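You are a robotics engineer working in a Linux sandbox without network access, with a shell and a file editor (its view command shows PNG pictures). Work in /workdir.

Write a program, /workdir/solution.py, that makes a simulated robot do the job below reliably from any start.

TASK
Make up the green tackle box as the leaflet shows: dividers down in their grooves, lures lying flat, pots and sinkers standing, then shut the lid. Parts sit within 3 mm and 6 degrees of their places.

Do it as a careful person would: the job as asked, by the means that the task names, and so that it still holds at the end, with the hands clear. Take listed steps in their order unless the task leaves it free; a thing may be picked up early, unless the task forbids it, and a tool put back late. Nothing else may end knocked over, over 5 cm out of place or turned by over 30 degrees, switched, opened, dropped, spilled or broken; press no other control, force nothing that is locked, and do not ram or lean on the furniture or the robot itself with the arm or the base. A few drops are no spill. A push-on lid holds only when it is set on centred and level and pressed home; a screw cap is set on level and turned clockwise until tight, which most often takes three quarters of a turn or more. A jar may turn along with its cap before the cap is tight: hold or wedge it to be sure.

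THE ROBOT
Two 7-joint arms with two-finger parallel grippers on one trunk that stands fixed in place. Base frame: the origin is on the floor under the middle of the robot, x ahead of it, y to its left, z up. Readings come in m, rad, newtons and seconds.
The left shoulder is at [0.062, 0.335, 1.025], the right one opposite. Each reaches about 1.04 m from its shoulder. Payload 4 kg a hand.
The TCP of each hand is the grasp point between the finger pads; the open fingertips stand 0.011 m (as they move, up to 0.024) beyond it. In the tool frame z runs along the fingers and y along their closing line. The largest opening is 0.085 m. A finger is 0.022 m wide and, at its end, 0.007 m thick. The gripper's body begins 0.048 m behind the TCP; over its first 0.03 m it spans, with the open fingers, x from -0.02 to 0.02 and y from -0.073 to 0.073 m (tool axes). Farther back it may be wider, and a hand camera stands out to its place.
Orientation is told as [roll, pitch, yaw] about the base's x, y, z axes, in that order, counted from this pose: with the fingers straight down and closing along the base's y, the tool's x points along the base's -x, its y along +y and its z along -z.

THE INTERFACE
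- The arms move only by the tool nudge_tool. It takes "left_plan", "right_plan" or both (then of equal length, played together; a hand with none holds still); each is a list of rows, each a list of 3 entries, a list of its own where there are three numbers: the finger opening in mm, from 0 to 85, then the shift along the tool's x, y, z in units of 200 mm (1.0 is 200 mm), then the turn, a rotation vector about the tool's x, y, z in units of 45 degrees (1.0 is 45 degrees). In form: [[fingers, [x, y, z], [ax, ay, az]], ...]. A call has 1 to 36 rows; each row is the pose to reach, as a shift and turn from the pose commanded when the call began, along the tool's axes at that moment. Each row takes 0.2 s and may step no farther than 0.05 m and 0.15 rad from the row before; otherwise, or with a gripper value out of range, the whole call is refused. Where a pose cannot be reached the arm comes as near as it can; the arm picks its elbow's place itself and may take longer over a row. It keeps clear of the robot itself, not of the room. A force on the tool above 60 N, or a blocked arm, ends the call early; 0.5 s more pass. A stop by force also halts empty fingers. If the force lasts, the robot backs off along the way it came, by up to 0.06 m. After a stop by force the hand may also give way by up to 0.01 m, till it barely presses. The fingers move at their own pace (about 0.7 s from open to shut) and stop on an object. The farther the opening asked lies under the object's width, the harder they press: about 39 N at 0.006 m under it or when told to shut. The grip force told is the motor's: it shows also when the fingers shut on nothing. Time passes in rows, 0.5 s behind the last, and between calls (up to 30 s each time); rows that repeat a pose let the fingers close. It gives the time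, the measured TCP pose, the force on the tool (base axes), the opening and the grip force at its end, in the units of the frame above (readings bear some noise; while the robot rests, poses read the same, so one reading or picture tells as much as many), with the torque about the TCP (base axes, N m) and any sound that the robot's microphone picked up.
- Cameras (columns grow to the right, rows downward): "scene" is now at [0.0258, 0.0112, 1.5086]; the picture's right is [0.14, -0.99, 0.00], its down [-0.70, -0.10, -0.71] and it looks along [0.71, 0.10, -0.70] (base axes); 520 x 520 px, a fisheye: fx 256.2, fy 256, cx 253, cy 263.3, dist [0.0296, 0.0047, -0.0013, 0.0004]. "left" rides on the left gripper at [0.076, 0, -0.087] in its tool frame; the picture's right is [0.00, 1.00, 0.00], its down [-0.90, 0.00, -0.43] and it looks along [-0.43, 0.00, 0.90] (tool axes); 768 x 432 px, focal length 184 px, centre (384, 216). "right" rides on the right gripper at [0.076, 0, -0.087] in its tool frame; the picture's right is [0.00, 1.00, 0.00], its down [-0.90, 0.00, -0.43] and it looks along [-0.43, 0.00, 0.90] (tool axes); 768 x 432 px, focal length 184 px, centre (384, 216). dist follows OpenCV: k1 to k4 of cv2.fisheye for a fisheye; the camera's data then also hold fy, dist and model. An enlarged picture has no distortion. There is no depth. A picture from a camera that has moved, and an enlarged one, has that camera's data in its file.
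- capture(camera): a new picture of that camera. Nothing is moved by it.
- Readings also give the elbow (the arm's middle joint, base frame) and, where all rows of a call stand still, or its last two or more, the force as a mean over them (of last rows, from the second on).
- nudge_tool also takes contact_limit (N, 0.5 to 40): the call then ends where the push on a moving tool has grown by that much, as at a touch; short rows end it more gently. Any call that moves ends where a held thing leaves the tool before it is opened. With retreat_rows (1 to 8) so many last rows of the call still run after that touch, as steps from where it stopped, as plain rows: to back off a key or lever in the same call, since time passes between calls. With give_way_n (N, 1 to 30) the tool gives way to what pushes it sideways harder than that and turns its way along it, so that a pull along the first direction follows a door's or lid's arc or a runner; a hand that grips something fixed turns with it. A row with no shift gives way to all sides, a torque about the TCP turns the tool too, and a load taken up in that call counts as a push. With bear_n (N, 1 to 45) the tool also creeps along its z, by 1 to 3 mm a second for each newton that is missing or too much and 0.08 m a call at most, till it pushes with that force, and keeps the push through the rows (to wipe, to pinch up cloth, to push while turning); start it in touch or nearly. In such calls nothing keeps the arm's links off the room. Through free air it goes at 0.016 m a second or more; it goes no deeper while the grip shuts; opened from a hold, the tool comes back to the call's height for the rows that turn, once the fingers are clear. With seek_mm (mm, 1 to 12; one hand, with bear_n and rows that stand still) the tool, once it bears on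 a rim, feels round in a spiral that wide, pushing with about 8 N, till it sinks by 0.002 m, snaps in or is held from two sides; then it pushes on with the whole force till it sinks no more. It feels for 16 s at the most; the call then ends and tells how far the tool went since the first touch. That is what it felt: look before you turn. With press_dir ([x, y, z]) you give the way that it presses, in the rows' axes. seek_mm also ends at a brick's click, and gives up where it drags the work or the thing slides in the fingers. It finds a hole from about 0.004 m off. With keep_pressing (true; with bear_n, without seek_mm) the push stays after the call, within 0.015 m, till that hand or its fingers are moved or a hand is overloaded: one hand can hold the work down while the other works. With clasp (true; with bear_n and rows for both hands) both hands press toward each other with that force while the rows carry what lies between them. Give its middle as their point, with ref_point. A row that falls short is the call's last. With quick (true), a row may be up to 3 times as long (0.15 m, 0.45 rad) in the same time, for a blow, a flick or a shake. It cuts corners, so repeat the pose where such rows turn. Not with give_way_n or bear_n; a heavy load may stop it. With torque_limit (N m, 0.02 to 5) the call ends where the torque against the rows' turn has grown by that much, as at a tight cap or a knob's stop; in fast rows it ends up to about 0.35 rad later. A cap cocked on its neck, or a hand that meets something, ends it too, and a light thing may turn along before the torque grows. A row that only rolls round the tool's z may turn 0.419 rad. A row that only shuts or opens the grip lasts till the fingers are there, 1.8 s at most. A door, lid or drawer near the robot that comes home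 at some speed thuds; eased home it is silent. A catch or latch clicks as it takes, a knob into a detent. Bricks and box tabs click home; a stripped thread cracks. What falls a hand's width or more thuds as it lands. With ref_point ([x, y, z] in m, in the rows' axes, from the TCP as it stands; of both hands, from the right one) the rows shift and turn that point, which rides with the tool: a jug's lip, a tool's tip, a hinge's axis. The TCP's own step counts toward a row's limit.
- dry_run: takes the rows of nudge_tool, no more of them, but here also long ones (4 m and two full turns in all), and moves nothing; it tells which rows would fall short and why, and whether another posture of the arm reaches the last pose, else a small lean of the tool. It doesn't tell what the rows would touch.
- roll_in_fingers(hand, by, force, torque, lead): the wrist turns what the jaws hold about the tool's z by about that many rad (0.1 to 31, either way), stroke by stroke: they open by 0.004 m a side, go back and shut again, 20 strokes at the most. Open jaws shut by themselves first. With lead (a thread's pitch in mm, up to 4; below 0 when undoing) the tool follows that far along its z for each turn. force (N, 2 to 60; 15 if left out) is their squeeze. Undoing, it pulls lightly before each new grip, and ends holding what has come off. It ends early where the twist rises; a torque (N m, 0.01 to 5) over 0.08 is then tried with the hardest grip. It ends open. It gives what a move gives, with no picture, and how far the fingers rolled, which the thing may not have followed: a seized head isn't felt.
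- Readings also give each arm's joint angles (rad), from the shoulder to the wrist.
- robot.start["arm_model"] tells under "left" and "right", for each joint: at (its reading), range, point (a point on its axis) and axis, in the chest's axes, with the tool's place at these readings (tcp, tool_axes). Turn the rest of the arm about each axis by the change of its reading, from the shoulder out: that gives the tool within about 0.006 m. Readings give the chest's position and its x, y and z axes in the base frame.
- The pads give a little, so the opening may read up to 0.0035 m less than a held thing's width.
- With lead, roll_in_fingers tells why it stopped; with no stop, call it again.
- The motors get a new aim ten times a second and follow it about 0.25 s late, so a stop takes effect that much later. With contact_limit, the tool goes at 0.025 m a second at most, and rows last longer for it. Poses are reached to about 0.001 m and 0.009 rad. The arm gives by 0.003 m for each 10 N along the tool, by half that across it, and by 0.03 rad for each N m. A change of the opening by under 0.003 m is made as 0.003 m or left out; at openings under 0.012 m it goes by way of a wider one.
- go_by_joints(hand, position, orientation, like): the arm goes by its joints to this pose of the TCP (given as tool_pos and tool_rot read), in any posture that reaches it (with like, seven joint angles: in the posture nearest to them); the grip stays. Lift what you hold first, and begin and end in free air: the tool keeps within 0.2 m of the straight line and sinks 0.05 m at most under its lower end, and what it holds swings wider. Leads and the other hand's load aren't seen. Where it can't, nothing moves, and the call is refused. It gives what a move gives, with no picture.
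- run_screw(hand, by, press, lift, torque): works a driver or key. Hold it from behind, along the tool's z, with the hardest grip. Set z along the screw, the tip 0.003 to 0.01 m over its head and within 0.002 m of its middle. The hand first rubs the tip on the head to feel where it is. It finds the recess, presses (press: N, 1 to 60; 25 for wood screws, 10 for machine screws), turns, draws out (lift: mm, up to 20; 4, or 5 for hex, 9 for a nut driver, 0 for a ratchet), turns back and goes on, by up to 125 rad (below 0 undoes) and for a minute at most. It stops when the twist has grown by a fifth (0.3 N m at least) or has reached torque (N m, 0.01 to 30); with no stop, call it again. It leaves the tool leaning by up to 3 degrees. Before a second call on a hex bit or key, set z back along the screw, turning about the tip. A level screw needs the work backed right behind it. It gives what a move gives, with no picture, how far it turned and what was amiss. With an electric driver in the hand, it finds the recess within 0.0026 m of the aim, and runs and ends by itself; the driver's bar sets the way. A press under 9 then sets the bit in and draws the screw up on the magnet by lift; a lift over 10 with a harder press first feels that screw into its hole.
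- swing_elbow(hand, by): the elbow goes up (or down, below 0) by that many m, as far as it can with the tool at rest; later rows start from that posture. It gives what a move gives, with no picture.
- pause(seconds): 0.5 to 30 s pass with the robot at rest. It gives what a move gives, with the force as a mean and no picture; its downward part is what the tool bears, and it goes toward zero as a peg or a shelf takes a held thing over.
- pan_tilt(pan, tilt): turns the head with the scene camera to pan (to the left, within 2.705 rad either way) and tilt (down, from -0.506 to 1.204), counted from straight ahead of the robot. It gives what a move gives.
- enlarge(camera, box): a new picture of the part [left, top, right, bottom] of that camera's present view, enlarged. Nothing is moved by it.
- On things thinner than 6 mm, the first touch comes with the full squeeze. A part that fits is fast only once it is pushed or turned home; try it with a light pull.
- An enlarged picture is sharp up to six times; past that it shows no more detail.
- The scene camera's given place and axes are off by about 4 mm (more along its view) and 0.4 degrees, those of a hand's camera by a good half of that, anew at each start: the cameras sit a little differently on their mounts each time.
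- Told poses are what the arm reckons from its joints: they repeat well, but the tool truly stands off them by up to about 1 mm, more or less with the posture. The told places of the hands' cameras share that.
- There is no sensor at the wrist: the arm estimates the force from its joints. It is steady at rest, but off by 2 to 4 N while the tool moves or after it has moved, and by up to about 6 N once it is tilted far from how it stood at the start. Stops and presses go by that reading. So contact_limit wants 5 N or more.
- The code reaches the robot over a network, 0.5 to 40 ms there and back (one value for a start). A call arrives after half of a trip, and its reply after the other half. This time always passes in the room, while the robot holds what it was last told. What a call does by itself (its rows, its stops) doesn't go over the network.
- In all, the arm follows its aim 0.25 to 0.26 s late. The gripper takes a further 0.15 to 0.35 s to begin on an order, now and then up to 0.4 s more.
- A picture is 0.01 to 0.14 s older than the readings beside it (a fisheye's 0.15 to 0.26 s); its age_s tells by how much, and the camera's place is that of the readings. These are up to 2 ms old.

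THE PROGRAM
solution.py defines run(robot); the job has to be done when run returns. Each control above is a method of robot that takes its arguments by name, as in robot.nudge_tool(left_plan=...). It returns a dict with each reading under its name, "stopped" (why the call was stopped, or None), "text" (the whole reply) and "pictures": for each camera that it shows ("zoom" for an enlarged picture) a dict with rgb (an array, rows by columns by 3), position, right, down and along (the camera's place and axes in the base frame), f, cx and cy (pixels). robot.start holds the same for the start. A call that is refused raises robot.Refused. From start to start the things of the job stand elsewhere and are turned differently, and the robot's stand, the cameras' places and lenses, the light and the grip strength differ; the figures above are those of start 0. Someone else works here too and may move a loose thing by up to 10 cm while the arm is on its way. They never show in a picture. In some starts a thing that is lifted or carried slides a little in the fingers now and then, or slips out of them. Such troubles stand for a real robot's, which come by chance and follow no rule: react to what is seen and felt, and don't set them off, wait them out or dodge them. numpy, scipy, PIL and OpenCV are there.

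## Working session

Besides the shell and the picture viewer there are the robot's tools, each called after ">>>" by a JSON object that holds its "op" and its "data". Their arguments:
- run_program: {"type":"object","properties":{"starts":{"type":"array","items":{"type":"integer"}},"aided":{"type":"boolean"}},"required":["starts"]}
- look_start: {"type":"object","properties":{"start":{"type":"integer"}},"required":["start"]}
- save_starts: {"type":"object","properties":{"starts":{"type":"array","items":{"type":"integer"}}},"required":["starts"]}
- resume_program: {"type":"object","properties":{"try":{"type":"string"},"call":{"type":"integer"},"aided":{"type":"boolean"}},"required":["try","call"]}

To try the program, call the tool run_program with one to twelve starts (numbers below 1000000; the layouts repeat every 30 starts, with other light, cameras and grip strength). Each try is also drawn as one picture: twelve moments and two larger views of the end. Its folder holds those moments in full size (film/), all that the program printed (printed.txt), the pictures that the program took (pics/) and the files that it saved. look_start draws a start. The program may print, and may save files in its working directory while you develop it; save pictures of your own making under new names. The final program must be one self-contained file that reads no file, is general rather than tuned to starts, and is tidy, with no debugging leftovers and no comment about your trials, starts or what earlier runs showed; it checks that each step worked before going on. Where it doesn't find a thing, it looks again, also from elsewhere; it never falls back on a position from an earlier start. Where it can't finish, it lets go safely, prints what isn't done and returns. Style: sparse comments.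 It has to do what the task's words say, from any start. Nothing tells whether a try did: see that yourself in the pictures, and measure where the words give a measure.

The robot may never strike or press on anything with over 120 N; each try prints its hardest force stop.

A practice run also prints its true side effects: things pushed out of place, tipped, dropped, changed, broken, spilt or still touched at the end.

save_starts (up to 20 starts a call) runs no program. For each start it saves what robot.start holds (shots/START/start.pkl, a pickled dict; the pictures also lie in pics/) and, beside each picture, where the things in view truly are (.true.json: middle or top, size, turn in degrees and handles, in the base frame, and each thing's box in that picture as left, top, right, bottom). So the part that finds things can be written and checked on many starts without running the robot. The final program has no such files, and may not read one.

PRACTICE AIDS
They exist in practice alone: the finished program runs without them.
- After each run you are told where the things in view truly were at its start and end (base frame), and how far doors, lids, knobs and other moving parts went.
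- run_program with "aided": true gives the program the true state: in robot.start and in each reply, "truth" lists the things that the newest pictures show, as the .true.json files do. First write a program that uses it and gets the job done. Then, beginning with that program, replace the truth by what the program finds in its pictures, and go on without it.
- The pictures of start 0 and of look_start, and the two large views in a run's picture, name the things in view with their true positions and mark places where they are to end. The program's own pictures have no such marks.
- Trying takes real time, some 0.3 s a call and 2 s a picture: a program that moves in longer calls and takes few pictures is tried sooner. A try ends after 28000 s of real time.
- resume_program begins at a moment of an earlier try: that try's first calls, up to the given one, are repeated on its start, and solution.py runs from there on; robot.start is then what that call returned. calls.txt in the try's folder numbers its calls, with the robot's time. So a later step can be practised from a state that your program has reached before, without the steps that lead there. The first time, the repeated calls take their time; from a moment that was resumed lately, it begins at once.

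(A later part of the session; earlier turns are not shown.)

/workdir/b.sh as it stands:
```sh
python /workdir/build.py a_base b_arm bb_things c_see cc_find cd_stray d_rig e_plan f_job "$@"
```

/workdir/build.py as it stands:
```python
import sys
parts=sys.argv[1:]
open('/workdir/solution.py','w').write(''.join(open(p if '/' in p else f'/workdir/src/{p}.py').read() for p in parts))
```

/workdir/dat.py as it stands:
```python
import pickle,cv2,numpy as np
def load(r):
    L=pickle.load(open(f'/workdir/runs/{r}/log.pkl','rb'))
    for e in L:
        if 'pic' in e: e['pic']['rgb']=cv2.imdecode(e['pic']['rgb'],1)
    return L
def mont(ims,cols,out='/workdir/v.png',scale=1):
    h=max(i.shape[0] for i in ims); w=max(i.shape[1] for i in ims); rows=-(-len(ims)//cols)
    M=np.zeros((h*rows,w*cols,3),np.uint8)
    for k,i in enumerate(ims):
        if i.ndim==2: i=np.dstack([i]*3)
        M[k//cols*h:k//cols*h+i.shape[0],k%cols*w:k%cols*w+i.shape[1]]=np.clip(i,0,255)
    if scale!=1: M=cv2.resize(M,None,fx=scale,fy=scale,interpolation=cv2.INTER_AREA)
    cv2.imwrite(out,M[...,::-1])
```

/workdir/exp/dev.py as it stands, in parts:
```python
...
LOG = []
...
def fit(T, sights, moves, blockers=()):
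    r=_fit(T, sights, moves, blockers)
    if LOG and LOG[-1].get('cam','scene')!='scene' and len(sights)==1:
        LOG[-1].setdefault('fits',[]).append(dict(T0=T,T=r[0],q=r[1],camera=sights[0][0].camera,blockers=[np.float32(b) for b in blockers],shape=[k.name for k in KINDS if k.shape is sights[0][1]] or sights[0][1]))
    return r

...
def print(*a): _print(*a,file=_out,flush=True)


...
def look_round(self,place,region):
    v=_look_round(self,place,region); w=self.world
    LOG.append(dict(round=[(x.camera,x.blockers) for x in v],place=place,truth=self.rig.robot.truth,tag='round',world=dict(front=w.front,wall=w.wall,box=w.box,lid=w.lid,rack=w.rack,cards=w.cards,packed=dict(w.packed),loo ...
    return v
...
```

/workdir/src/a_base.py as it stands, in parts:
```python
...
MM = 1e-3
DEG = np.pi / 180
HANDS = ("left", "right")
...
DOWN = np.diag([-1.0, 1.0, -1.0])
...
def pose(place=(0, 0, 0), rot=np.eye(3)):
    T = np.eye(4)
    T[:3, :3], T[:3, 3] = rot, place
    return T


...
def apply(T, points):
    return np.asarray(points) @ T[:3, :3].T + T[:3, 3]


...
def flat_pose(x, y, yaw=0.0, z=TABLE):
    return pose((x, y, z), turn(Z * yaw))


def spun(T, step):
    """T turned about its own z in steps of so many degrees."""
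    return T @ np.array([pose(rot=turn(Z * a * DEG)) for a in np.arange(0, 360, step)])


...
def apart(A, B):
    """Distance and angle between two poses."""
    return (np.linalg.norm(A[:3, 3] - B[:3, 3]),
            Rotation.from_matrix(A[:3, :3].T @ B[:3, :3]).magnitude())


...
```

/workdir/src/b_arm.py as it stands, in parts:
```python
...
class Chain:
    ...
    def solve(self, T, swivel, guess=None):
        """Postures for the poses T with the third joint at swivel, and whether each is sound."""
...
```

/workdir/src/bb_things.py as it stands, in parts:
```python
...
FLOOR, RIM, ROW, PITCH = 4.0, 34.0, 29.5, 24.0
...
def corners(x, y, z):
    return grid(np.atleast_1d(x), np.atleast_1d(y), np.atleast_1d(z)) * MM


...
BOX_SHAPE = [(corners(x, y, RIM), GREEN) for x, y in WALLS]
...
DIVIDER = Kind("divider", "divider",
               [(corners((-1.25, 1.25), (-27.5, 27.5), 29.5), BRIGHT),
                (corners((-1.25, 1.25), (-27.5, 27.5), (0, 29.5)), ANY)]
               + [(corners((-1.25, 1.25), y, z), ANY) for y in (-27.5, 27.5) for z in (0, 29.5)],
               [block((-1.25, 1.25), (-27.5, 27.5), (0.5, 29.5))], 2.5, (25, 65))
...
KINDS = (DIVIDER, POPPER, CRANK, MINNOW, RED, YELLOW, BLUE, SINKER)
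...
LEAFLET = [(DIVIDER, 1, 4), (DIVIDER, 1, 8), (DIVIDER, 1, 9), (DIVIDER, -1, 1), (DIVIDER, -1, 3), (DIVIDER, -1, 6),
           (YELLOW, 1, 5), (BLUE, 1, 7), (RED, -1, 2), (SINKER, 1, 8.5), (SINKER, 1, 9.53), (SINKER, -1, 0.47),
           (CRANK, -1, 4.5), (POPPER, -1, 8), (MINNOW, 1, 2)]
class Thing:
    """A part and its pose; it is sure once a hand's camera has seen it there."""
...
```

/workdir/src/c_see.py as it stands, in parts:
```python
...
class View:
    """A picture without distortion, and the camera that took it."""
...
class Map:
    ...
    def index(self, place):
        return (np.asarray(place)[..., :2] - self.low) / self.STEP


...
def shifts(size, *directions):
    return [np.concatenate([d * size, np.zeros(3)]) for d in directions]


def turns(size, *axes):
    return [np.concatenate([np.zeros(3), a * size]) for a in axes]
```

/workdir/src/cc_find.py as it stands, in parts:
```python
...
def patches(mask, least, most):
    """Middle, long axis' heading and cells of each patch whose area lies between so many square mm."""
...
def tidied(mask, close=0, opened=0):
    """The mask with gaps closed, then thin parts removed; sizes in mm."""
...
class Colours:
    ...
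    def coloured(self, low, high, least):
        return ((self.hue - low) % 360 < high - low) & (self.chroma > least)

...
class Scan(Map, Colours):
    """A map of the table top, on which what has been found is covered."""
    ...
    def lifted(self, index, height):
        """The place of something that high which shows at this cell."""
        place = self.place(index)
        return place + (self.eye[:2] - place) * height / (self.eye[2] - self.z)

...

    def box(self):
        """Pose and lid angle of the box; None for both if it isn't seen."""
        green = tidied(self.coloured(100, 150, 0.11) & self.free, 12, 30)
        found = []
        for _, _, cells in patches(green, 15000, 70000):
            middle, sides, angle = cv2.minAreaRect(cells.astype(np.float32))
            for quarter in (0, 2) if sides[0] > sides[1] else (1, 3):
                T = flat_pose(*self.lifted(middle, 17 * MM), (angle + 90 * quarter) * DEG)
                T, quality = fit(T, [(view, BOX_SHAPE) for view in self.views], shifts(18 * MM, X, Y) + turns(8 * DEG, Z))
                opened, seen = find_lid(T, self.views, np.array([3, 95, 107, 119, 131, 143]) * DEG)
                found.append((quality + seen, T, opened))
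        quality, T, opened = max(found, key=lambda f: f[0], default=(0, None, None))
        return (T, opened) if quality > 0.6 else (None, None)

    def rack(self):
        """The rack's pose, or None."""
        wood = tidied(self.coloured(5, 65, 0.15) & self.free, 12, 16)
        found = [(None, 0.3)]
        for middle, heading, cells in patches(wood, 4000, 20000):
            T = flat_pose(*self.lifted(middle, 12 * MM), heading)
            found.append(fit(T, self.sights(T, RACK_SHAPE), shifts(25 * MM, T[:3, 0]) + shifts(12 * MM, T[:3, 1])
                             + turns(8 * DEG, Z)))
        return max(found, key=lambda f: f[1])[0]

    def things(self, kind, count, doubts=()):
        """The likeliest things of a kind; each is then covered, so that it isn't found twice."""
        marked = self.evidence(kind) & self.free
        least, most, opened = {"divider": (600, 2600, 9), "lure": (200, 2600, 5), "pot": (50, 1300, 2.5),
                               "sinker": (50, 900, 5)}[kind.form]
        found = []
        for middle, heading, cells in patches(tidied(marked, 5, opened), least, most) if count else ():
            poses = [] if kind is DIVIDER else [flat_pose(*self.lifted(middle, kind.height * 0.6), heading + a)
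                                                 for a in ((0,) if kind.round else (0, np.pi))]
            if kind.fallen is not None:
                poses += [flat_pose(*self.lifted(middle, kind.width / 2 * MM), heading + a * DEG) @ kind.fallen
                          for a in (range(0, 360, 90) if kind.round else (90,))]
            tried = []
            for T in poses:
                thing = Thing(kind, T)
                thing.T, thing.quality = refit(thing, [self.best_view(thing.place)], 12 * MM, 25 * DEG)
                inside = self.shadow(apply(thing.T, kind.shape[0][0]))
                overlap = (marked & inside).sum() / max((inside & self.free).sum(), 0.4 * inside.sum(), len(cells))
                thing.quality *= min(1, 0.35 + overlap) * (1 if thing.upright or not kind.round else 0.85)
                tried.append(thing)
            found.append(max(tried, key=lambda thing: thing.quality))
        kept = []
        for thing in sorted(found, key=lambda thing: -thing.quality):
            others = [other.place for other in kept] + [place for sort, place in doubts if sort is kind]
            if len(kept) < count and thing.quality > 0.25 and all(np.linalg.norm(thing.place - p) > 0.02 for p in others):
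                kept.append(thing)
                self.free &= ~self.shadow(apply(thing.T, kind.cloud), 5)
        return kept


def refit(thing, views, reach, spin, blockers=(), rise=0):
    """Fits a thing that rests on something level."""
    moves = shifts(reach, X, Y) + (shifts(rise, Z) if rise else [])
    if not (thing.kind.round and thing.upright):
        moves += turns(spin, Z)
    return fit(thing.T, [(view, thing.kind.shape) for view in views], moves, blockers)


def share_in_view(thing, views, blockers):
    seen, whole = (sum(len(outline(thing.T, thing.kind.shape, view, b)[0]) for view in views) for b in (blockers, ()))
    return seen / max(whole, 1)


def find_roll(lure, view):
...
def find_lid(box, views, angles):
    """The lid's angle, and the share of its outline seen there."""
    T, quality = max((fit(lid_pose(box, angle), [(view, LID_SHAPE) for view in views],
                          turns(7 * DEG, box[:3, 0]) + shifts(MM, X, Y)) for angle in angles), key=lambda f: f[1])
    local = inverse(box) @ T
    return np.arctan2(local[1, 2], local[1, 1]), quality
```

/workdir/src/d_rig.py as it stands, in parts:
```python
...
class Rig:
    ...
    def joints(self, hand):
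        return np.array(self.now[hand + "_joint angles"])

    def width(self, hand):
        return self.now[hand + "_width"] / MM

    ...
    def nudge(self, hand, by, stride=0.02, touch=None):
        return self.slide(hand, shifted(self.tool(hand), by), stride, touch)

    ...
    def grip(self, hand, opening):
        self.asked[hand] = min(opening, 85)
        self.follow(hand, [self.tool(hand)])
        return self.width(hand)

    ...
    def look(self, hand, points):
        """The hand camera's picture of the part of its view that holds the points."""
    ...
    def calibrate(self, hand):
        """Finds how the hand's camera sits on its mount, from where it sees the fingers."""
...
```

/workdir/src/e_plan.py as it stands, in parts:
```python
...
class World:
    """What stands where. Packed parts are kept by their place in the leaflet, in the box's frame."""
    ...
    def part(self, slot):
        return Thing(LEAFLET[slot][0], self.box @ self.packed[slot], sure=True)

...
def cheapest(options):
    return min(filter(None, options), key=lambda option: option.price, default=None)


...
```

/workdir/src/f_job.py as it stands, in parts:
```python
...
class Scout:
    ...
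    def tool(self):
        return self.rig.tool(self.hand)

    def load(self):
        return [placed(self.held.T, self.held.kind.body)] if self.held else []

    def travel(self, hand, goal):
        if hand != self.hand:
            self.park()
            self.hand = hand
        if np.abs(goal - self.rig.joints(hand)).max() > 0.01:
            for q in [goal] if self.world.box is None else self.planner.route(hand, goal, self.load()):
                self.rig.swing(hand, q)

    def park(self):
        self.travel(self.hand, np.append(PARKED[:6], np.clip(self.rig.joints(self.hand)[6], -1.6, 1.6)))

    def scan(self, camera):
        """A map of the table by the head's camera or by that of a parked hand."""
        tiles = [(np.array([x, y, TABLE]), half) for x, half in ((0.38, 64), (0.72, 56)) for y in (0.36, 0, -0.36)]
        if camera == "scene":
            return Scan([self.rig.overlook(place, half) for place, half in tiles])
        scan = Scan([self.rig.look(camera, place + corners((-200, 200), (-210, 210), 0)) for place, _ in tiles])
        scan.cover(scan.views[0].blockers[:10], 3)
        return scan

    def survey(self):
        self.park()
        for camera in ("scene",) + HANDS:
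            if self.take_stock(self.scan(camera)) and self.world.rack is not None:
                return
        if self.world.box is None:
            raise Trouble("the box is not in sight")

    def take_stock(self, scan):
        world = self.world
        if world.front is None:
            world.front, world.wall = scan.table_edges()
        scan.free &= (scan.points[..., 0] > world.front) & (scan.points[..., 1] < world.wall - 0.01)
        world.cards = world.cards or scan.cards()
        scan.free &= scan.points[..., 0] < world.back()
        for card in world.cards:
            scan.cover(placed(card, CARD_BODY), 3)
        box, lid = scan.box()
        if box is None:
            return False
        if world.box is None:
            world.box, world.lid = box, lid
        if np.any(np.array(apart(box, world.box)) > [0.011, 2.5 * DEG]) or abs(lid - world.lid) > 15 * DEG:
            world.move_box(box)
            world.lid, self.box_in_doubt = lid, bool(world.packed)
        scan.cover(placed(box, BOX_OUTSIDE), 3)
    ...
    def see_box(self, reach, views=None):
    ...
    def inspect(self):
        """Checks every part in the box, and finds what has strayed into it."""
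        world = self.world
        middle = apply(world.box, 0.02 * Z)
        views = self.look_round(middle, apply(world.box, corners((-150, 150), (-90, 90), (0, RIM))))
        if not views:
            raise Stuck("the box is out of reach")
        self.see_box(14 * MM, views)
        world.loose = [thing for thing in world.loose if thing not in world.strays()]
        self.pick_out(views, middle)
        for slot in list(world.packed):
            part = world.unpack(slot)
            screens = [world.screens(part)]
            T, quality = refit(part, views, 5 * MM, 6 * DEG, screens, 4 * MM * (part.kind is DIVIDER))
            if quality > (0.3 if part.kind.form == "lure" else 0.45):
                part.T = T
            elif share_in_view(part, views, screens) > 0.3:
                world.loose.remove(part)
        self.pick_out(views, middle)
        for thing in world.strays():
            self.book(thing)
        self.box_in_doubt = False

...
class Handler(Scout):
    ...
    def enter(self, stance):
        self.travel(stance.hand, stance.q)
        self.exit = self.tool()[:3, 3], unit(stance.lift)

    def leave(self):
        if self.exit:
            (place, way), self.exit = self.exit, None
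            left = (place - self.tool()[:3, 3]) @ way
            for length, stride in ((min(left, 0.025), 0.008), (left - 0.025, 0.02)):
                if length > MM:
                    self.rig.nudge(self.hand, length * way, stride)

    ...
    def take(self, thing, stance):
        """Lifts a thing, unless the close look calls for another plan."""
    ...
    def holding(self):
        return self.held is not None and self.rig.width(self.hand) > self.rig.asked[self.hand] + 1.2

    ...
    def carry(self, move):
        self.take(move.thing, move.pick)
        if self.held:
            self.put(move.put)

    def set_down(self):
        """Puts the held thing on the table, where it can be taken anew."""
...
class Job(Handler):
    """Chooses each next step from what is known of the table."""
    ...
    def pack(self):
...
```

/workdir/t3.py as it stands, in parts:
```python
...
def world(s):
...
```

View /workdir/v2.png

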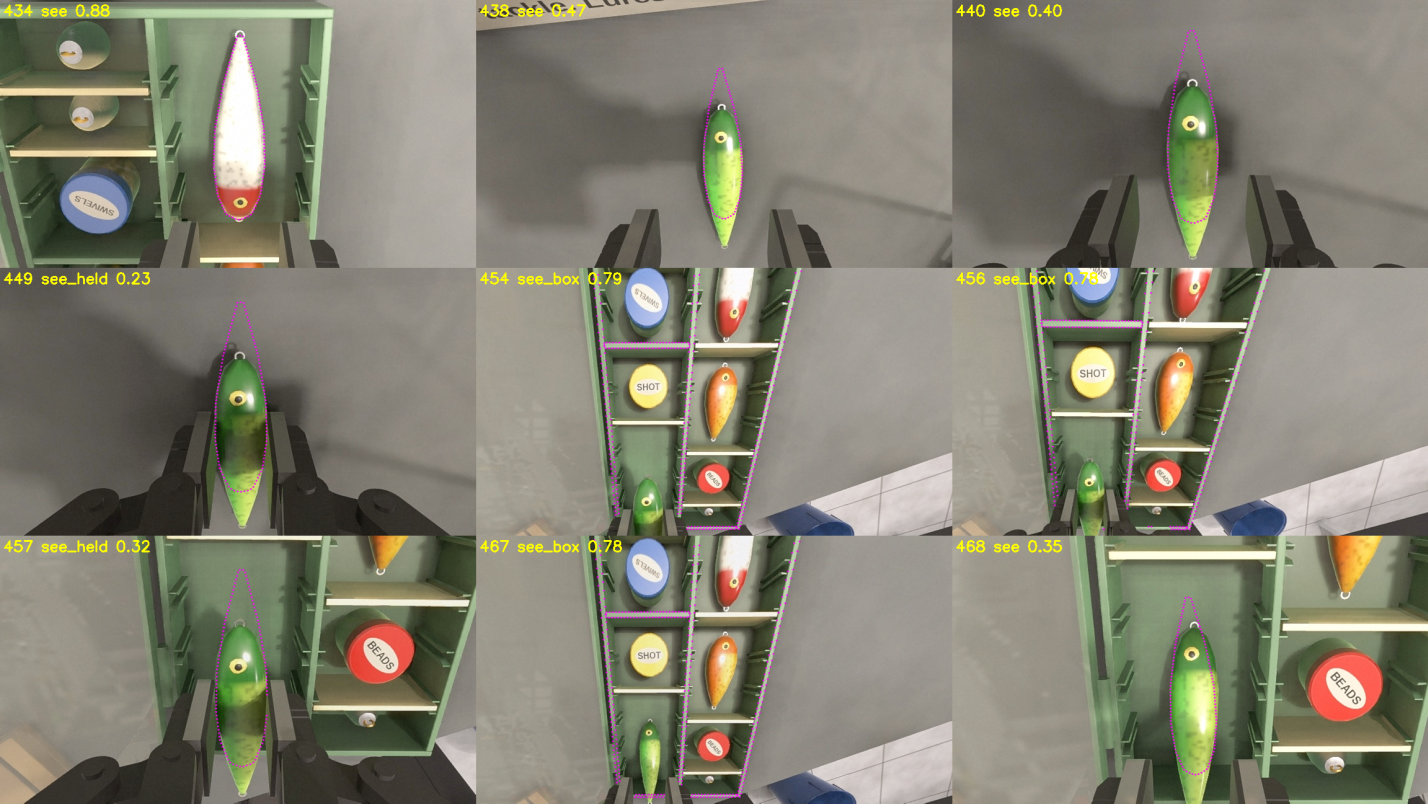

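View /workdir/v.png

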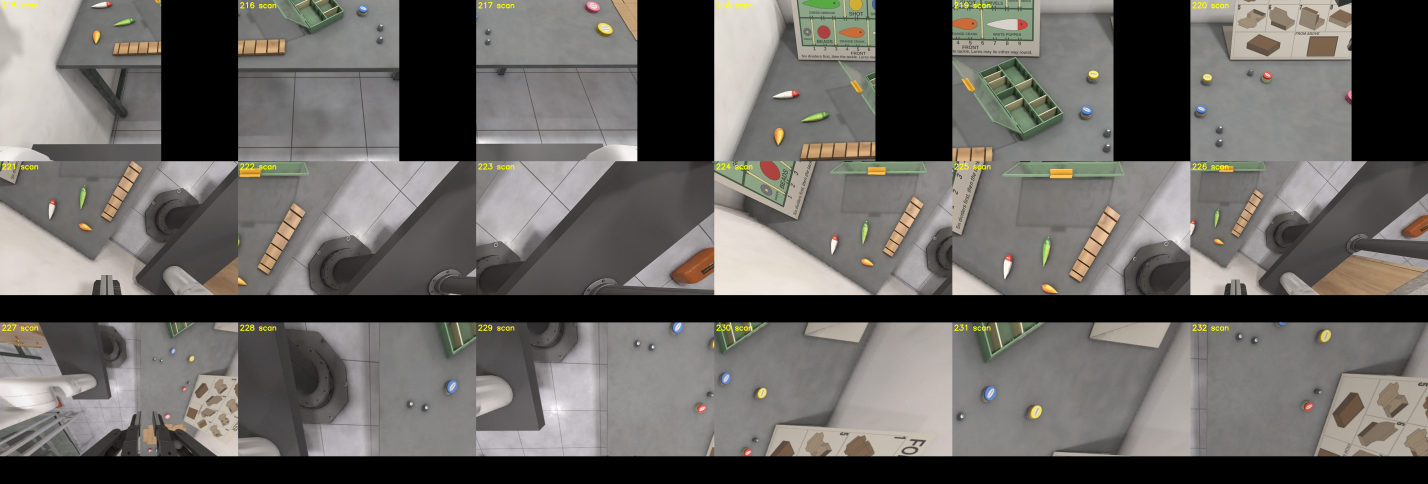

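```bash
cd /workdir && python - <<'EOF'
p='src/cc_find.py'; s=open(p).read()
old=s[s.index('    def box(self):'):s.index('    def rack(self):')]
new='''    def box(self, before):
        """Pose and lid angle of the box, looked for also where it was before; None for both if it isn't seen."""
        green, guesses, found = self.coloured(100, 150, 0.11) & self.free, [] if before is None else [before], []
        for gaps in (12, 36):
            for _, _, cells in patches(tidied(green, gaps, 30), 15000, 80000):
                middle, sides, angle = cv2.minAreaRect(cells.astype(np.float32))
                guesses += [flat_pose(*self.lifted(middle, 17 * MM), (angle + 90 * quarter) * DEG)
                            for quarter in ((0, 2) if sides[0] > sides[1] else (1, 3))]
        for T in guesses:
            T, quality = fit(T, [(view, BOX_SHAPE) for view in self.views], shifts(22 * MM, X, Y) + turns(9 * DEG, Z))
            opened, seen = find_lid(T, self.views, np.array([3, 95, 107, 119, 131, 143]) * DEG)
            found.append((quality + seen, T, opened))
        quality, T, opened = max(found, key=lambda f: f[0], default=(0, None, None))
        return (T, opened) if quality > 0.6 else (None, None)

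'''
s=s.replace(old,new)
old=s[s.index('def refit('):s.index('def share_in_view')]
new='''def refit(thing, views, reach, spin, blockers=(), rise=0):
    """Fits a thing that rests on something level; a lure that fits badly is tried the other way round too."""
    moves, sights = shifts(reach, X, Y) + (shifts(rise, Z) if rise else []), [(view, thing.kind.shape) for view in views]
    if not (thing.kind.round and thing.upright):
        moves += turns(spin, Z)
    found = [fit(thing.T, sights, moves, blockers)]
    if thing.kind.form == "lure" and reach > 0.01 and found[0][1] < 0.65:
        for T in spun(found[0][0], 180):
            found.append(fit(T, sights, shifts(0.028, T[:3, 0]) + shifts(4 * MM, T[:3, 1]) + turns(6 * DEG, Z), blockers))
    return max(found, key=lambda f: f[1])


'''
s=s.replace(old,new)
s=s.replace('''for a in ((0,) if kind.round else (0, np.pi))]''','''for a in ((0,) if kind.round else (0, np.pi))]''')
open(p,'w').write(s)
p='src/f_job.py'; s=open(p).read()
s=s.replace("box, lid = scan.box()","box, lid = scan.box(world.box)")
s=s.replace('''        """A map of the table by the head's camera or by that of a parked hand."""''','''        """A map of the table by the head's camera, or by that of a hand held high over it."""''')
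s=s.replace('''        scan = Scan([self.rig.look(camera, place + corners((-200, 200), (-210, 210), 0)) for place, _ in tiles])
''','''        above = pose((0.42, 0.17 if camera == "left" else -0.17, 1.17), DOWN)
        self.travel(camera, self.rig.chains[camera].solve(above[None], 0.0)[0][0])
        scan = Scan([self.rig.look(camera, place + corners((-200, 200), (-210, 210), 0)) for place, _ in tiles])
''')
s=s.replace('''            T, quality = refit(part, views, 5 * MM, 6 * DEG, screens, 4 * MM * (part.kind is DIVIDER))
            if quality > ''','''            T, part.quality = refit(part, views, 5 * MM, 6 * DEG, screens, 4 * MM * (part.kind is DIVIDER))
            if part.quality > ''')
open(p,'w').write(s)
EOF
cat > exp/drops.py <<'EOF'

def main(robot):
    job=Job(robot); rig=job.rig; w=job.world; P=job.planner
    for job.hand in HANDS: job.park(); rig.calibrate(job.hand)
    job.survey(); rnd=np.random.default_rng(int(abs(w.box[0,3])*1e6))
    for h in HANDS:
        s=job.scan(h); b,l=s.box(None); r=s.rack()
        print('handscan',h,None if b is None else np.round(apart(b,w.box),3),None if r is None else np.round(apart(r,w.rack)[0],3),rig.joints(h).round(1))
    order=list(rnd.permutation(6))+list(6+rnd.permutation(9))
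    for n,slot in enumerate(order):
        kind=LEAFLET[slot][0]
        try:
            m=cheapest(P.pack(t,slot) for t in w.loose if t.kind is kind)
            if not m: continue
            if n<4 or n in (6,7): job.carry(m); continue
            job.take(m.thing,m.pick)
            if not job.held: continue
            job.enter(m.put); T=job.tool(); c=apply(T,job.held.place)
            goal=apply(w.box,np.array([rnd.uniform(-115,115),rnd.uniform(-62,45),0])*MM); by=(goal-c)*[1,1,0]
            if n==5: by*=0.1
            by*=min(1,0.1/np.linalg.norm(by))
            rig.nudge(job.hand,by); job.held=None; rig.grip(job.hand,rig.width(job.hand)+14); job.exit=None
            print('DROP',kind.name)
            v=job.look_round(apply(w.box,0.02*Z),apply(w.box,corners((-150,150),(-90,90),(0,RIM)))); job.see_box(14*MM,v); LOG[-1]['world']['box']=w.box; LOG[-1]['drop']=kind.name
        except Trouble as e:
            print('TROUBLE',e)
            try:
                if job.held and not job.holding(): job.held=None
                job.leave()
                if job.held: job.set_down()
            except Trouble as e: job.held=None
    job.park()
EOF
sh b.sh exp/dev.py exp/drops.py && python -c "import solution" && rm -f log.txt
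```

```text
(no output)
```

>>> {"op": "run_program", "data": {"starts": [3,5,7,12,16,20,22,29], "aided": true}}

```text
start 3: the program ran to its end; ended at 518 s after 324 calls; force stops 0; side effects: none; picture: runs/026_start3/film.png
truly, at the start (base frame, m): green tackle box middle [0.482, -0.056, 0.757], turned -129.0 degrees; box divider middle [0.465, 0.375, 0.761], turned -83.0 degrees; box divider middle [0.469, 0.342, 0.761], turned -83.0 degrees; box divider middle [0.474, 0.308, 0.761], turned -83.0 degrees; box divider middle [0.478, 0.274, 0.761], turned -83.0 degrees; box divider middle [0.482, 0.24, 0.761], turned -83.0 degrees; box divider middle [0.487, 0.207, 0.761], turned -83.0 degrees; green minnow lure middle [0.577, 0.25, 0.748], turned -151.0 degrees; white popper lure middle [0.379, 0.167, 0.748], turned -179.0 degrees; orange crank lure middle [0.388, 0.404, 0.748], turned 93.0 degrees; yellow shot pot middle [0.662, -0.032, 0.753], turned -57.0 degrees; blue swivel pot middle [0.532, -0.29, 0.753], turned 88.0 degrees; red bead pot middle [0.433, -0.307, 0.753], turned -26.0 degrees; bell sinker middle [0.437, -0.248, 0.753], turned -145.0 degrees; bell sinker middle [0.645, 0.016, 0.753], turned 54.0 degrees; bell sinker middle [0.635, -0.25, 0.753], turned -33.0 degrees
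truly, at the end (base frame, m): green tackle box middle [0.482, -0.056, 0.757], turned -129.0 degrees; box divider middle [0.411, -0.09, 0.745], turned 180.0 degrees; box divider middle [0.519, -0.026, 0.768], turned 141.0 degrees; box divider middle [0.445, -0.149, 0.759], turned 51.0 degrees; box divider middle [0.49, 0.0, 0.759], turned -129.0 degrees; box divider middle [0.52, -0.055, 0.759], turned 51.0 degrees; box divider middle [0.52, 0.038, 0.759], turned -129.0 degrees; green minnow lure middle [0.593, 0.171, 0.747], turned -152.0 degrees; white popper lure middle [0.513, -0.088, 0.769], turned 90.0 degrees; orange crank lure middle [0.445, -0.08, 0.755], turned 62.0 degrees; yellow shot pot middle [0.662, -0.032, 0.753], turned -57.0 degrees; blue swivel pot middle [0.532, -0.29, 0.753], turned 88.0 degrees; red bead pot middle [0.433, -0.307, 0.753], turned -26.0 degrees; bell sinker middle [0.437, -0.248, 0.753], turned -145.0 degrees; bell sinker middle [0.645, 0.016, 0.753], turned 54.0 degrees; bell sinker middle [0.496, -0.056, 0.751], turned 90.0 degrees

start 5: the program ran to its end; ended at 718 s after 475 calls; force stops 0; side effects: none; picture: runs/026_start5/film.png
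truly, at the start (base frame, m): green tackle box middle [0.507, 0.006, 0.757], turned -7.0 degrees; box divider middle [0.38, 0.426, 0.761], turned -71.0 degrees; box divider middle [0.391, 0.394, 0.761], turned -71.0 degrees; box divider middle [0.402, 0.361, 0.761], turned -71.0 degrees; box divider middle [0.413, 0.329, 0.761], turned -71.0 degrees; box divider middle [0.424, 0.297, 0.761], turned -71.0 degrees; box divider middle [0.435, 0.265, 0.761], turned -71.0 degrees; green minnow lure middle [0.6, 0.218, 0.748], turned 173.0 degrees; white popper lure middle [0.633, 0.329, 0.748], turned -37.0 degrees; orange crank lure middle [0.544, 0.261, 0.748], turned 2.0 degrees; yellow shot pot middle [0.352, -0.223, 0.753], turned 70.0 degrees; blue swivel pot middle [0.447, -0.24, 0.753], turned -115.0 degrees; red bead pot middle [0.458, -0.158, 0.753], turned -8.0 degrees; bell sinker middle [0.465, -0.113, 0.753], turned 170.0 degrees; bell sinker middle [0.435, -0.322, 0.753], turned -124.0 degrees; bell sinker middle [0.359, -0.15, 0.753], turned 1.0 degrees
truly, at the end (base frame, m): green tackle box middle [0.507, 0.007, 0.757], turned -7.0 degrees; box divider middle [0.381, 0.426, 0.761], turned -71.0 degrees; box divider middle [0.443, 0.058, 0.756], turned 83.0 degrees; box divider middle [0.527, 0.033, 0.769], turned 172.0 degrees; box divider middle [0.456, -0.017, 0.759], turned 173.0 degrees; box divider middle [0.582, 0.027, 0.759], turned 173.0 degrees; box divider middle [0.606, 0.025, 0.759], turned 173.0 degrees; green minnow lure middle [0.507, 0.047, 0.763], turned -154.0 degrees; white popper lure middle [0.464, -0.036, 0.775], turned 17.0 degrees; orange crank lure middle [0.536, -0.035, 0.752], turned -13.0 degrees; yellow shot pot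 middle [0.579, -0.2, 0.753], turned 43.0 degrees; blue swivel pot middle [0.558, 0.03, 0.757], turned -103.0 degrees; red bead pot middle [0.402, -0.009, 0.758], turned -19.0 degrees; bell sinker middle [0.404, 0.047, 0.757], turned 83.0 degrees; bell sinker middle [0.488, -0.009, 0.751], turned 153.0 degrees; bell sinker middle [0.455, 0.042, 0.751], turned 101.0 degrees

start 7: the program ran to its end; ended at 639 s after 407 calls; force stops 0; side effects: none; picture: runs/026_start7/film.png
truly, at the start (base frame, m): green tackle box middle [0.619, -0.059, 0.757], turned -106.0 degrees; box divider middle [0.464, 0.26, 0.761], turned -94.0 degrees; box divider middle [0.462, 0.226, 0.761], turned -94.0 degrees; box divider middle [0.459, 0.192, 0.761], turned -94.0 degrees; box divider middle [0.457, 0.158, 0.761], turned -94.0 degrees; box divider middle [0.454, 0.124, 0.761], turned -94.0 degrees; box divider middle [0.452, 0.09, 0.761], turned -94.0 degrees; green minnow lure middle [0.667, 0.185, 0.748], turned 84.0 degrees; white popper lure middle [0.626, 0.4, 0.748], turned 38.0 degrees; orange crank lure middle [0.549, 0.193, 0.748], turned 120.0 degrees; yellow shot pot middle [0.702, -0.24, 0.753], turned -62.0 degrees; blue swivel pot middle [0.559, -0.296, 0.753], turned -166.0 degrees; red bead pot middle [0.74, -0.332, 0.753], turned -134.0 degrees; bell sinker middle [0.457, -0.276, 0.753], turned -63.0 degrees; bell sinker middle [0.396, 0.048, 0.753], turned -31.0 degrees; bell sinker middle [0.396, -0.312, 0.753], turned -13.0 degrees
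truly, at the end (base frame, m): green tackle box middle [0.619, -0.058, 0.757], turned -106.0 degrees; box divider middle [0.642, -0.104, 0.771], turned 74.0 degrees; box divider middle [0.66, -0.045, 0.774], turned 74.0 degrees; box divider middle [0.618, 0.042, 0.759], turned -106.0 degrees; box divider middle [0.584, -0.073, 0.759], turned -106.0 degrees; box divider middle [0.604, -0.004, 0.759], turned -106.0 degrees; box divider middle [0.627, -0.136, 0.759], turned 74.0 degrees; green minnow lure middle [0.634, 0.029, 0.781], turned 116.0 degrees; white popper lure middle [0.586, -0.094, 0.77], turned 113.0 degrees; orange crank lure middle [0.594, -0.038, 0.752], turned 74.0 degrees; yellow shot pot middle [0.667, 0.038, 0.758], turned 164.0 degrees; blue swivel pot middle [0.567, -0.093, 0.758], turned 169.0 degrees; red bead pot middle [0.693, -0.358, 0.753], turned -135.0 degrees; bell sinker middle [0.457, -0.276, 0.753], turned -63.0 degrees; bell sinker middle [0.693, 0.036, 0.757], turned 41.0 degrees; bell sinker middle [0.396, -0.312, 0.753], turned -13.0 degrees

start 12: the program ran to its end; ended at 614 s after 380 calls; force stops 0; side effects: none; picture: runs/026_start12/film.png
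truly, at the start (base frame, m): green tackle box middle [0.54, 0.03, 0.757], turned 179.0 degrees; box divider middle [0.512, 0.385, 0.761], turned -96.0 degrees; box divider middle [0.508, 0.351, 0.761], turned -96.0 degrees; box divider middle [0.505, 0.317, 0.761], turned -96.0 degrees; box divider middle [0.501, 0.284, 0.761], turned -96.0 degrees; box divider middle [0.497, 0.25, 0.761], turned -96.0 degrees; box divider middle [0.493, 0.216, 0.761], turned -96.0 degrees; green minnow lure middle [0.706, 0.242, 0.748], turned 138.0 degrees; white popper lure middle [0.603, 0.371, 0.748], turned 130.0 degrees; orange crank lure middle [0.625, 0.268, 0.748], turned -168.0 degrees; yellow shot pot middle [0.711, 0.115, 0.753], turned 154.0 degrees; blue swivel pot middle [0.501, -0.24, 0.753], turned -140.0 degrees; red bead pot middle [0.712, -0.101, 0.753], turned -3.0 degrees; bell sinker middle [0.505, -0.141, 0.753], turned -26.0 degrees; bell sinker middle [0.61, -0.111, 0.753], turned -112.0 degrees; bell sinker middle [0.651, -0.323, 0.753], turned 154.0 degrees
truly, at the end (base frame, m): green tackle box middle [0.541, 0.03, 0.757], turned 179.0 degrees; box divider middle [0.639, 0.053, 0.761], turned 180.0 degrees; box divider middle [0.433, 0.065, 0.764], turned 179.0 degrees; box divider middle [0.565, 0.0, 0.759], turned -1.0 degrees; box divider middle [0.507, 0.283, 0.761], turned -96.0 degrees; box divider middle [0.469, 0.002, 0.759], turned -1.0 degrees; box divider middle [0.589, 0.059, 0.759], turned 179.0 degrees; green minnow lure middle [0.481, 0.019, 0.772], turned -31.0 degrees; white popper lure middle [0.555, 0.009, 0.777], turned -169.0 degrees; orange crank lure middle [0.46, 0.075, 0.766], turned -48.0 degrees; yellow shot pot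 middle [0.711, 0.115, 0.753], turned 154.0 degrees; blue swivel pot middle [0.498, -0.229, 0.753], turned -123.0 degrees; red bead pot middle [0.712, -0.101, 0.753], turned -3.0 degrees; bell sinker middle [0.458, 0.002, 0.757], turned -113.0 degrees; bell sinker middle [0.506, 0.047, 0.751], turned 99.0 degrees; bell sinker middle [0.64, -0.298, 0.747], turned -139.0 degrees

start 16: the program ran to its end; ended at 691 s after 420 calls; force stops 0; side effects: none; picture: runs/026_start16/film.png
truly, at the start (base frame, m): green tackle box middle [0.567, -0.003, 0.757], turned 146.0 degrees; box divider middle [0.379, 0.274, 0.761], turned -95.0 degrees; box divider middle [0.375, 0.24, 0.761], turned -95.0 degrees; box divider middle [0.372, 0.207, 0.761], turned -95.0 degrees; box divider middle [0.369, 0.173, 0.761], turned -95.0 degrees; box divider middle [0.366, 0.139, 0.761], turned -95.0 degrees; box divider middle [0.363, 0.105, 0.761], turned -95.0 degrees; green minnow lure middle [0.496, 0.267, 0.748], turned -143.0 degrees; white popper lure middle [0.639, 0.409, 0.748], turned -63.0 degrees; orange crank lure middle [0.497, 0.43, 0.748], turned 80.0 degrees; yellow shot pot middle [0.385, -0.127, 0.753], turned 76.0 degrees; blue swivel pot middle [0.366, -0.061, 0.753], turned 109.0 degrees; red bead pot middle [0.517, -0.169, 0.753], turned 167.0 degrees; bell sinker middle [0.394, -0.227, 0.753], turned -46.0 degrees; bell sinker middle [0.54, -0.401, 0.753], turned 157.0 degrees; bell sinker middle [0.658, -0.322, 0.753], turned -119.0 degrees
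truly, at the end (base frame, m): green tackle box middle [0.567, -0.004, 0.757], turned 146.0 degrees; box divider middle [0.599, 0.007, 0.745], turned -102.0 degrees; box divider middle [0.375, 0.24, 0.761], turned -95.0 degrees; box divider middle [0.602, -0.067, 0.745], turned 79.0 degrees; box divider middle [0.491, 0.013, 0.759], turned -34.0 degrees; box divider middle [0.471, 0.026, 0.759], turned -35.0 degrees; box divider middle [0.564, 0.034, 0.759], turned -34.0 degrees; green minnow lure middle [0.545, -0.037, 0.764], turned 4.0 degrees; white popper lure middle [0.599, 0.344, 0.748], turned -60.0 degrees; orange crank lure middle [0.497, 0.43, 0.748], turned 80.0 degrees; yellow shot pot middle [0.646, -0.028, 0.757], turned -148.0 degrees; blue swivel pot middle [0.595, 0.018, 0.76], turned 107.0 degrees; red bead pot middle [0.549, 0.017, 0.787], turned 163.0 degrees; bell sinker middle [0.388, -0.204, 0.748], turned 14.0 degrees; bell sinker middle [0.636, -0.008, 0.751], turned -5.0 degrees; bell sinker middle [0.55, 0.064, 0.751], turned 64.0 degrees

start 20: the program ran to its end; ended at 718 s after 442 calls; force stops 0; side effects: none; picture: runs/026_start20/film.png
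truly, at the start (base frame, m): green tackle box middle [0.536, -0.042, 0.757], turned 155.0 degrees; box divider middle [0.485, 0.293, 0.761], turned -94.0 degrees; box divider middle [0.482, 0.259, 0.761], turned -94.0 degrees; box divider middle [0.48, 0.226, 0.761], turned -94.0 degrees; box divider middle [0.478, 0.192, 0.761], turned -94.0 degrees; box divider middle [0.476, 0.158, 0.761], turned -94.0 degrees; box divider middle [0.474, 0.124, 0.761], turned -94.0 degrees; green minnow lure middle [0.694, 0.253, 0.748], turned 160.0 degrees; white popper lure middle [0.6, 0.295, 0.748], turned 65.0 degrees; orange crank lure middle [0.652, 0.405, 0.748], turned 160.0 degrees; yellow shot pot middle [0.617, 0.106, 0.753], turned 0.0 degrees; blue swivel pot middle [0.622, -0.215, 0.753], turned -57.0 degrees; red bead pot middle [0.551, -0.377, 0.753], turned 139.0 degrees; bell sinker middle [0.711, -0.031, 0.753], turned 5.0 degrees; bell sinker middle [0.733, -0.258, 0.753], turned -15.0 degrees; bell sinker middle [0.41, -0.2, 0.753], turned 159.0 degrees
truly, at the end (base frame, m): green tackle box middle [0.536, -0.042, 0.757], turned 155.0 degrees; box divider middle [0.594, -0.025, 0.761], turned 93.0 degrees; box divider middle [0.604, -0.038, 0.745], turned -19.0 degrees; box divider middle [0.437, -0.028, 0.759], turned -25.0 degrees; box divider middle [0.545, -0.078, 0.759], turned -25.0 degrees; box divider middle [0.527, -0.004, 0.759], turned 155.0 degrees; box divider middle [0.458, -0.039, 0.759], turned -25.0 degrees; green minnow lure middle [0.513, -0.009, 0.773], turned 89.0 degrees; white popper lure middle [0.486, 0.02, 0.752], turned -27.0 degrees; orange crank lure middle [0.653, 0.04, 0.748], turned 90.0 degrees; yellow shot pot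 middle [0.608, -0.04, 0.759], turned -31.0 degrees; blue swivel pot middle [0.547, -0.002, 0.758], turned 148.0 degrees; red bead pot middle [0.643, -0.052, 0.758], turned -151.0 degrees; bell sinker middle [0.482, 0.001, 0.757], turned 106.0 degrees; bell sinker middle [0.56, -0.037, 0.751], turned 136.0 degrees; bell sinker middle [0.576, -0.08, 0.751], turned 26.0 degrees

start 22: the program ran to its end; ended at 615 s after 440 calls; force stops 0; side effects: none; picture: runs/026_start22/film.png
truly, at the start (base frame, m): green tackle box middle [0.572, 0.066, 0.757], turned 76.0 degrees; box divider middle [0.525, 0.41, 0.761], turned -90.0 degrees; box divider middle [0.525, 0.376, 0.761], turned -90.0 degrees; box divider middle [0.525, 0.342, 0.761], turned -90.0 degrees; box divider middle [0.525, 0.308, 0.761], turned -90.0 degrees; box divider middle [0.525, 0.274, 0.761], turned -90.0 degrees; box divider middle [0.525, 0.24, 0.761], turned -90.0 degrees; green minnow lure middle [0.53, 0.49, 0.748], turned -20.0 degrees; white popper lure middle [0.619, 0.321, 0.748], turned -99.0 degrees; orange crank lure middle [0.453, 0.34, 0.748], turned -71.0 degrees; yellow shot pot middle [0.638, -0.305, 0.753], turned 139.0 degrees; blue swivel pot middle [0.569, -0.315, 0.753], turned -2.0 degrees; red bead pot middle [0.652, -0.141, 0.753], turned -65.0 degrees; bell sinker middle [0.508, -0.394, 0.753], turned 40.0 degrees; bell sinker middle [0.449, -0.072, 0.753], turned 99.0 degrees; bell sinker middle [0.497, -0.19, 0.753], turned -103.0 degrees
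truly, at the end (base frame, m): green tackle box middle [0.572, 0.066, 0.757], turned 76.0 degrees; box divider middle [0.557, 0.153, 0.773], turned -103.0 degrees; box divider middle [0.56, 0.143, 0.759], turned -104.0 degrees; box divider middle [0.606, 0.082, 0.759], turned -104.0 degrees; box divider middle [0.589, 0.012, 0.759], turned -104.0 degrees; box divider middle [0.603, 0.063, 0.763], turned -98.0 degrees; box divider middle [0.525, 0.24, 0.761], turned -90.0 degrees; green minnow lure middle [0.53, 0.49, 0.748], turned -20.0 degrees; white popper lure middle [0.614, 0.128, 0.752], turned -118.0 degrees; orange crank lure middle [0.532, -0.122, 0.748], turned -60.0 degrees; yellow shot pot middle [0.52, -0.019, 0.758], turned 66.0 degrees; blue swivel pot middle [0.601, 0.029, 0.76], turned 35.0 degrees; red bead pot middle [0.689, 0.031, 0.753], turned 39.0 degrees; bell sinker middle [0.489, -0.348, 0.747], turned 28.0 degrees; bell sinker middle [0.446, -0.071, 0.753], turned 98.0 degrees; bell sinker middle [0.573, -0.047, 0.757], turned -79.0 degrees

start 29: the program ran to its end; ended at 755 s after 481 calls; force stops 0; side effects: none; picture: runs/026_start29/film.png
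truly, at the start (base frame, m): green tackle box middle [0.64, 0.04, 0.757], turned 96.0 degrees; box divider middle [0.439, 0.452, 0.761], turned -112.0 degrees; box divider middle [0.427, 0.421, 0.761], turned -112.0 degrees; box divider middle [0.414, 0.389, 0.761], turned -112.0 degrees; box divider middle [0.402, 0.358, 0.761], turned -112.0 degrees; box divider middle [0.389, 0.326, 0.761], turned -112.0 degrees; box divider middle [0.377, 0.295, 0.761], turned -112.0 degrees; green minnow lure middle [0.494, 0.18, 0.748], turned -95.0 degrees; white popper lure middle [0.568, 0.38, 0.748], turned 41.0 degrees; orange crank lure middle [0.518, 0.305, 0.748], turned -33.0 degrees; yellow shot pot middle [0.503, -0.11, 0.753], turned 137.0 degrees; blue swivel pot middle [0.377, -0.233, 0.753], turned -24.0 degrees; red bead pot middle [0.521, -0.228, 0.753], turned 90.0 degrees; bell sinker middle [0.483, -0.049, 0.753], turned -165.0 degrees; bell sinker middle [0.377, 0.147, 0.753], turned 167.0 degrees; bell sinker middle [0.381, -0.008, 0.753], turned 5.0 degrees
truly, at the end (base frame, m): green tackle box middle [0.641, 0.04, 0.757], turned 96.0 degrees; box divider middle [0.614, 0.013, 0.759], turned -84.0 degrees; box divider middle [0.604, 0.108, 0.759], turned -84.0 degrees; box divider middle [0.668, 0.067, 0.759], turned -84.0 degrees; box divider middle [0.659, 0.14, 0.76], turned -83.0 degrees; box divider middle [0.679, -0.029, 0.76], turned 96.0 degrees; box divider middle [0.675, -0.004, 0.759], turned 96.0 degrees; green minnow lure middle [0.615, -0.033, 0.751], turned 65.0 degrees; white popper lure middle [0.678, 0.108, 0.755], turned -94.0 degrees; orange crank lure middle [0.634, -0.034, 0.761], turned -91.0 degrees; yellow shot pot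 middle [0.654, 0.082, 0.758], turned 91.0 degrees; blue swivel pot middle [0.606, 0.085, 0.757], turned 18.0 degrees; red bead pot middle [0.684, 0.012, 0.757], turned -43.0 degrees; bell sinker middle [0.623, 0.052, 0.757], turned 98.0 degrees; bell sinker middle [0.616, -0.065, 0.751], turned -21.0 degrees; bell sinker middle [0.594, 0.029, 0.751], turned 160.0 degrees
```

```bash
cd /workdir
grep -h -E "TROUBLE|handscan|Trace|stock" runs/026_*/log.txt | cut -c1-130; grep -h "held " runs/026_*/log.txt | grep true | python -c "
import sys,re,numpy as np
for l in sys.stdin:
    v=np.array(re.findall(r'true \[(.*?)\]',l)[0].split(),float); t=int(l.split()[-1])
    if 'sinker' in l: v-=[2*np.sign(v[0]),0,-2]
    if np.abs(v).max()>2 or t>3: print(l[6:].strip())
"
cat > t18.py <<'EOF'
from t0 import *
def rounds(pattern):
    for r in sorted(glob.glob('runs/'+pattern)):
        L=load(os.path.basename(r))
        for i,e in enumerate(L):
            if 'round' in e and e['round']:
                V=[View(p['pic'],c,b) for p,(c,b) in zip(L[i-4:i],e['round'])]
                w=World(); d=e['world']
                for k in 'front wall box lid rack cards packed'.split(): setattr(w,k,d[k])
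                w.loose=[Thing([k for k in KINDS if k.name==n][0],T,sure=s) for n,T,s in d['loose']]
                tr={}
                for p in L[i-4:i]:
                    for t in p['truth'] or []: tr[(t['name'],tuple(np.round(t['centre'],2)))]=t
                yield os.path.basename(r),e,V,w,list(tr.values())
if __name__=='__main__':
    R=list(rounds(sys.argv[1])); mont([v.rgb for v in R[int(sys.argv[2])][2]],2)
EOF
python t18.py 026_start20 -1
```

```text
      stock True missing [] lid 125 whi0.87 ora0.89 gre0.85 red0.71 yel0.86 blu0.82 sin0.86 sin0.83 sin0.61
handscan left [0.01  0.001] 0.011 [ 0.4  0.2 -0.1  1.2  0.   1.7  2.7]
handscan right [0.011 0.005] 0.012 [ 0.4  0.2 -0.1  1.2  0.   1.7  2.7]
TROUBLE stopped in row 1 (left hand): the held thing left the tool; the commanded pose is now the measured one
TROUBLE stopped in row 4 (left hand): the held thing left the tool; the commanded pose is now the measured one
TROUBLE the yellow shot pot isn't where it was
TROUBLE stopped in row 3 (right hand): the held thing left the tool; the commanded pose is now the measured one
      stock True missing [] lid 125 whi0.87 ora0.88 gre0.87 red0.88 yel0.84 blu0.86 sin0.85 sin0.82 sin0.68
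handscan left [0.009 0.003] 0.019 [ 0.4  0.2 -0.1  1.2  0.   1.7  2.7]
handscan right [0.01  0.003] 0.942 [ 0.4  0.2 -0.1  1.2  0.   1.7  2.7]
TROUBLE something is in the divider's way
TROUBLE the white popper isn't where it was
TROUBLE stopped in row 3 (left hand): the held thing left the tool; the commanded pose is now the measured one
      stock True missing [] lid 124 whi0.94 ora0.89 gre0.87 red0.87 yel0.85 blu0.65 sin0.83 sin0.76 sin0.69
handscan left [0.05  3.141] 0.006 [ 0.4  0.2 -0.   1.2  0.   1.7  2.7]
handscan right [0.004 0.005] 0.006 [ 0.4  0.2 -0.1  1.2  0.   1.7  2.7]
TROUBLE something is in the fingers' way
      stock True missing [] lid 126 whi0.87 ora0.89 gre0.84 red0.86 yel0.84 blu0.82 sin0.88 sin0.82 sin0.81
handscan left [0.004 0.003] 0.001 [ 0.4  0.2 -0.   1.2  0.   1.7  2.7]
handscan right [0.004 0.003] 0.013 [ 0.4  0.2 -0.1  1.2  0.   1.7  2.7]
TROUBLE something is in the divider's way
TROUBLE something is in the orange crank's way
TROUBLE stopped in row 4 (left hand): the held thing left the tool; the commanded pose is now the measured one
TROUBLE stopped in row 4 (right hand): the held thing left the tool; the commanded pose is now the measured one
      stock True missing [] lid 125 whi0.94 ora0.87 gre0.86 red0.87 yel0.85 blu0.86 sin0.84 sin0.81 sin0.78
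handscan left [0.002 0.001] 0.003 [ 0.4  0.2 -0.1  1.2  0.   1.7  2.7]
handscan right [0.001 0.001] 0.013 [ 0.4  0.2 -0.   1.2  0.   1.7  2.7]
      stock True missing [] lid 123 whi0.93 ora0.90 gre0.88 red0.84 yel0.52 blu0.80 sin0.85 sin0.67 sin0.55
handscan left [0.006 0.001] 0.003 [ 0.4  0.2 -0.1  1.2  0.   1.7  2.7]
handscan right None 0.005 [ 0.4  0.2 -0.   1.2  0.   1.7  2.7]
TROUBLE the box isn't where it was
TROUBLE the box isn't where it was
TROUBLE the green minnow isn't where it was
TROUBLE stopped in row 1 (right hand): the held thing left the tool; the commanded pose is now the measured one
TROUBLE the box isn't where it was
TROUBLE the box isn't where it was
TROUBLE the box isn't where it was
TROUBLE the red bead pot isn't where it was
TROUBLE the blue swivel pot isn't where it was
TROUBLE no free way for the arm
      stock True missing [] lid 125 whi0.88 ora0.90 gre0.86 red0.86 yel0.86 blu0.80 sin0.86 sin0.86 sin0.63
handscan left [0.045 0.005] 0.006 [ 0.4  0.2 -0.1  1.2  0.   1.7  2.7]
handscan right [0.004 0.008] 0.014 [ 0.4  0.2 -0.   1.2  0.   1.7  2.7]
TROUBLE something is in the yellow shot pot's way
      stock True missing [] lid 126 whi0.94 ora0.88 gre0.85 red0.84 yel0.78 blu0.82 sin0.90 sin0.88 sin0.83
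handscan left [0.014 0.008] 0.009 [ 0.4  0.2 -0.1  1.2  0.   1.7  2.7]
handscan right [0.015 0.006] 0.01 [ 0.4  0.2 -0.   1.2  0.   1.7  2.7]
TROUBLE the red bead pot isn't where it was
TROUBLE the sinker isn't where it was
TROUBLE the sinker isn't where it was
held divider [3.  0.3 1.8] 4.0 q0.72 w2.5 true [ 9.3 -0.1 -0.2] 0
held divider [3.7 0.2 2.1] 8.8 q0.59 w2.5 true [ 9.5 -0.4  0.4] 0
held divider [ 2.  -0.2  1.3] 1.2 q0.73 w2.5 true [0.2 0.2 3.2] 1
held divider [-1.6  0.1 -1.1] -0.7 q0.75 w2.3 true [10.3 -0.1 -0.2] 0
held divider [3.5 0.  2.2] 4.5 q0.69 w2.3 true [10.4 -0.2 -0.1] 0
held orange crank [1.6 0.4 1.2] -3.1 q0.68 w23.1 true [ 3.8 -0.1 -1.4] 2
held divider [ 2.5 -0.   1.5] 2.7 q0.80 w2.4 true [-0.1 -0.6  4.2] 0
held white popper [ 0.  -0.4 -3.5] -17.2 q0.49 w21.6 true [ 0.8 -0.7 -5. ] 19
held sinker [-0.3 -0.3 -0.2] 1.0 q0.60 w12.5 true [-3.3 -0.2 -7.6] 1
```

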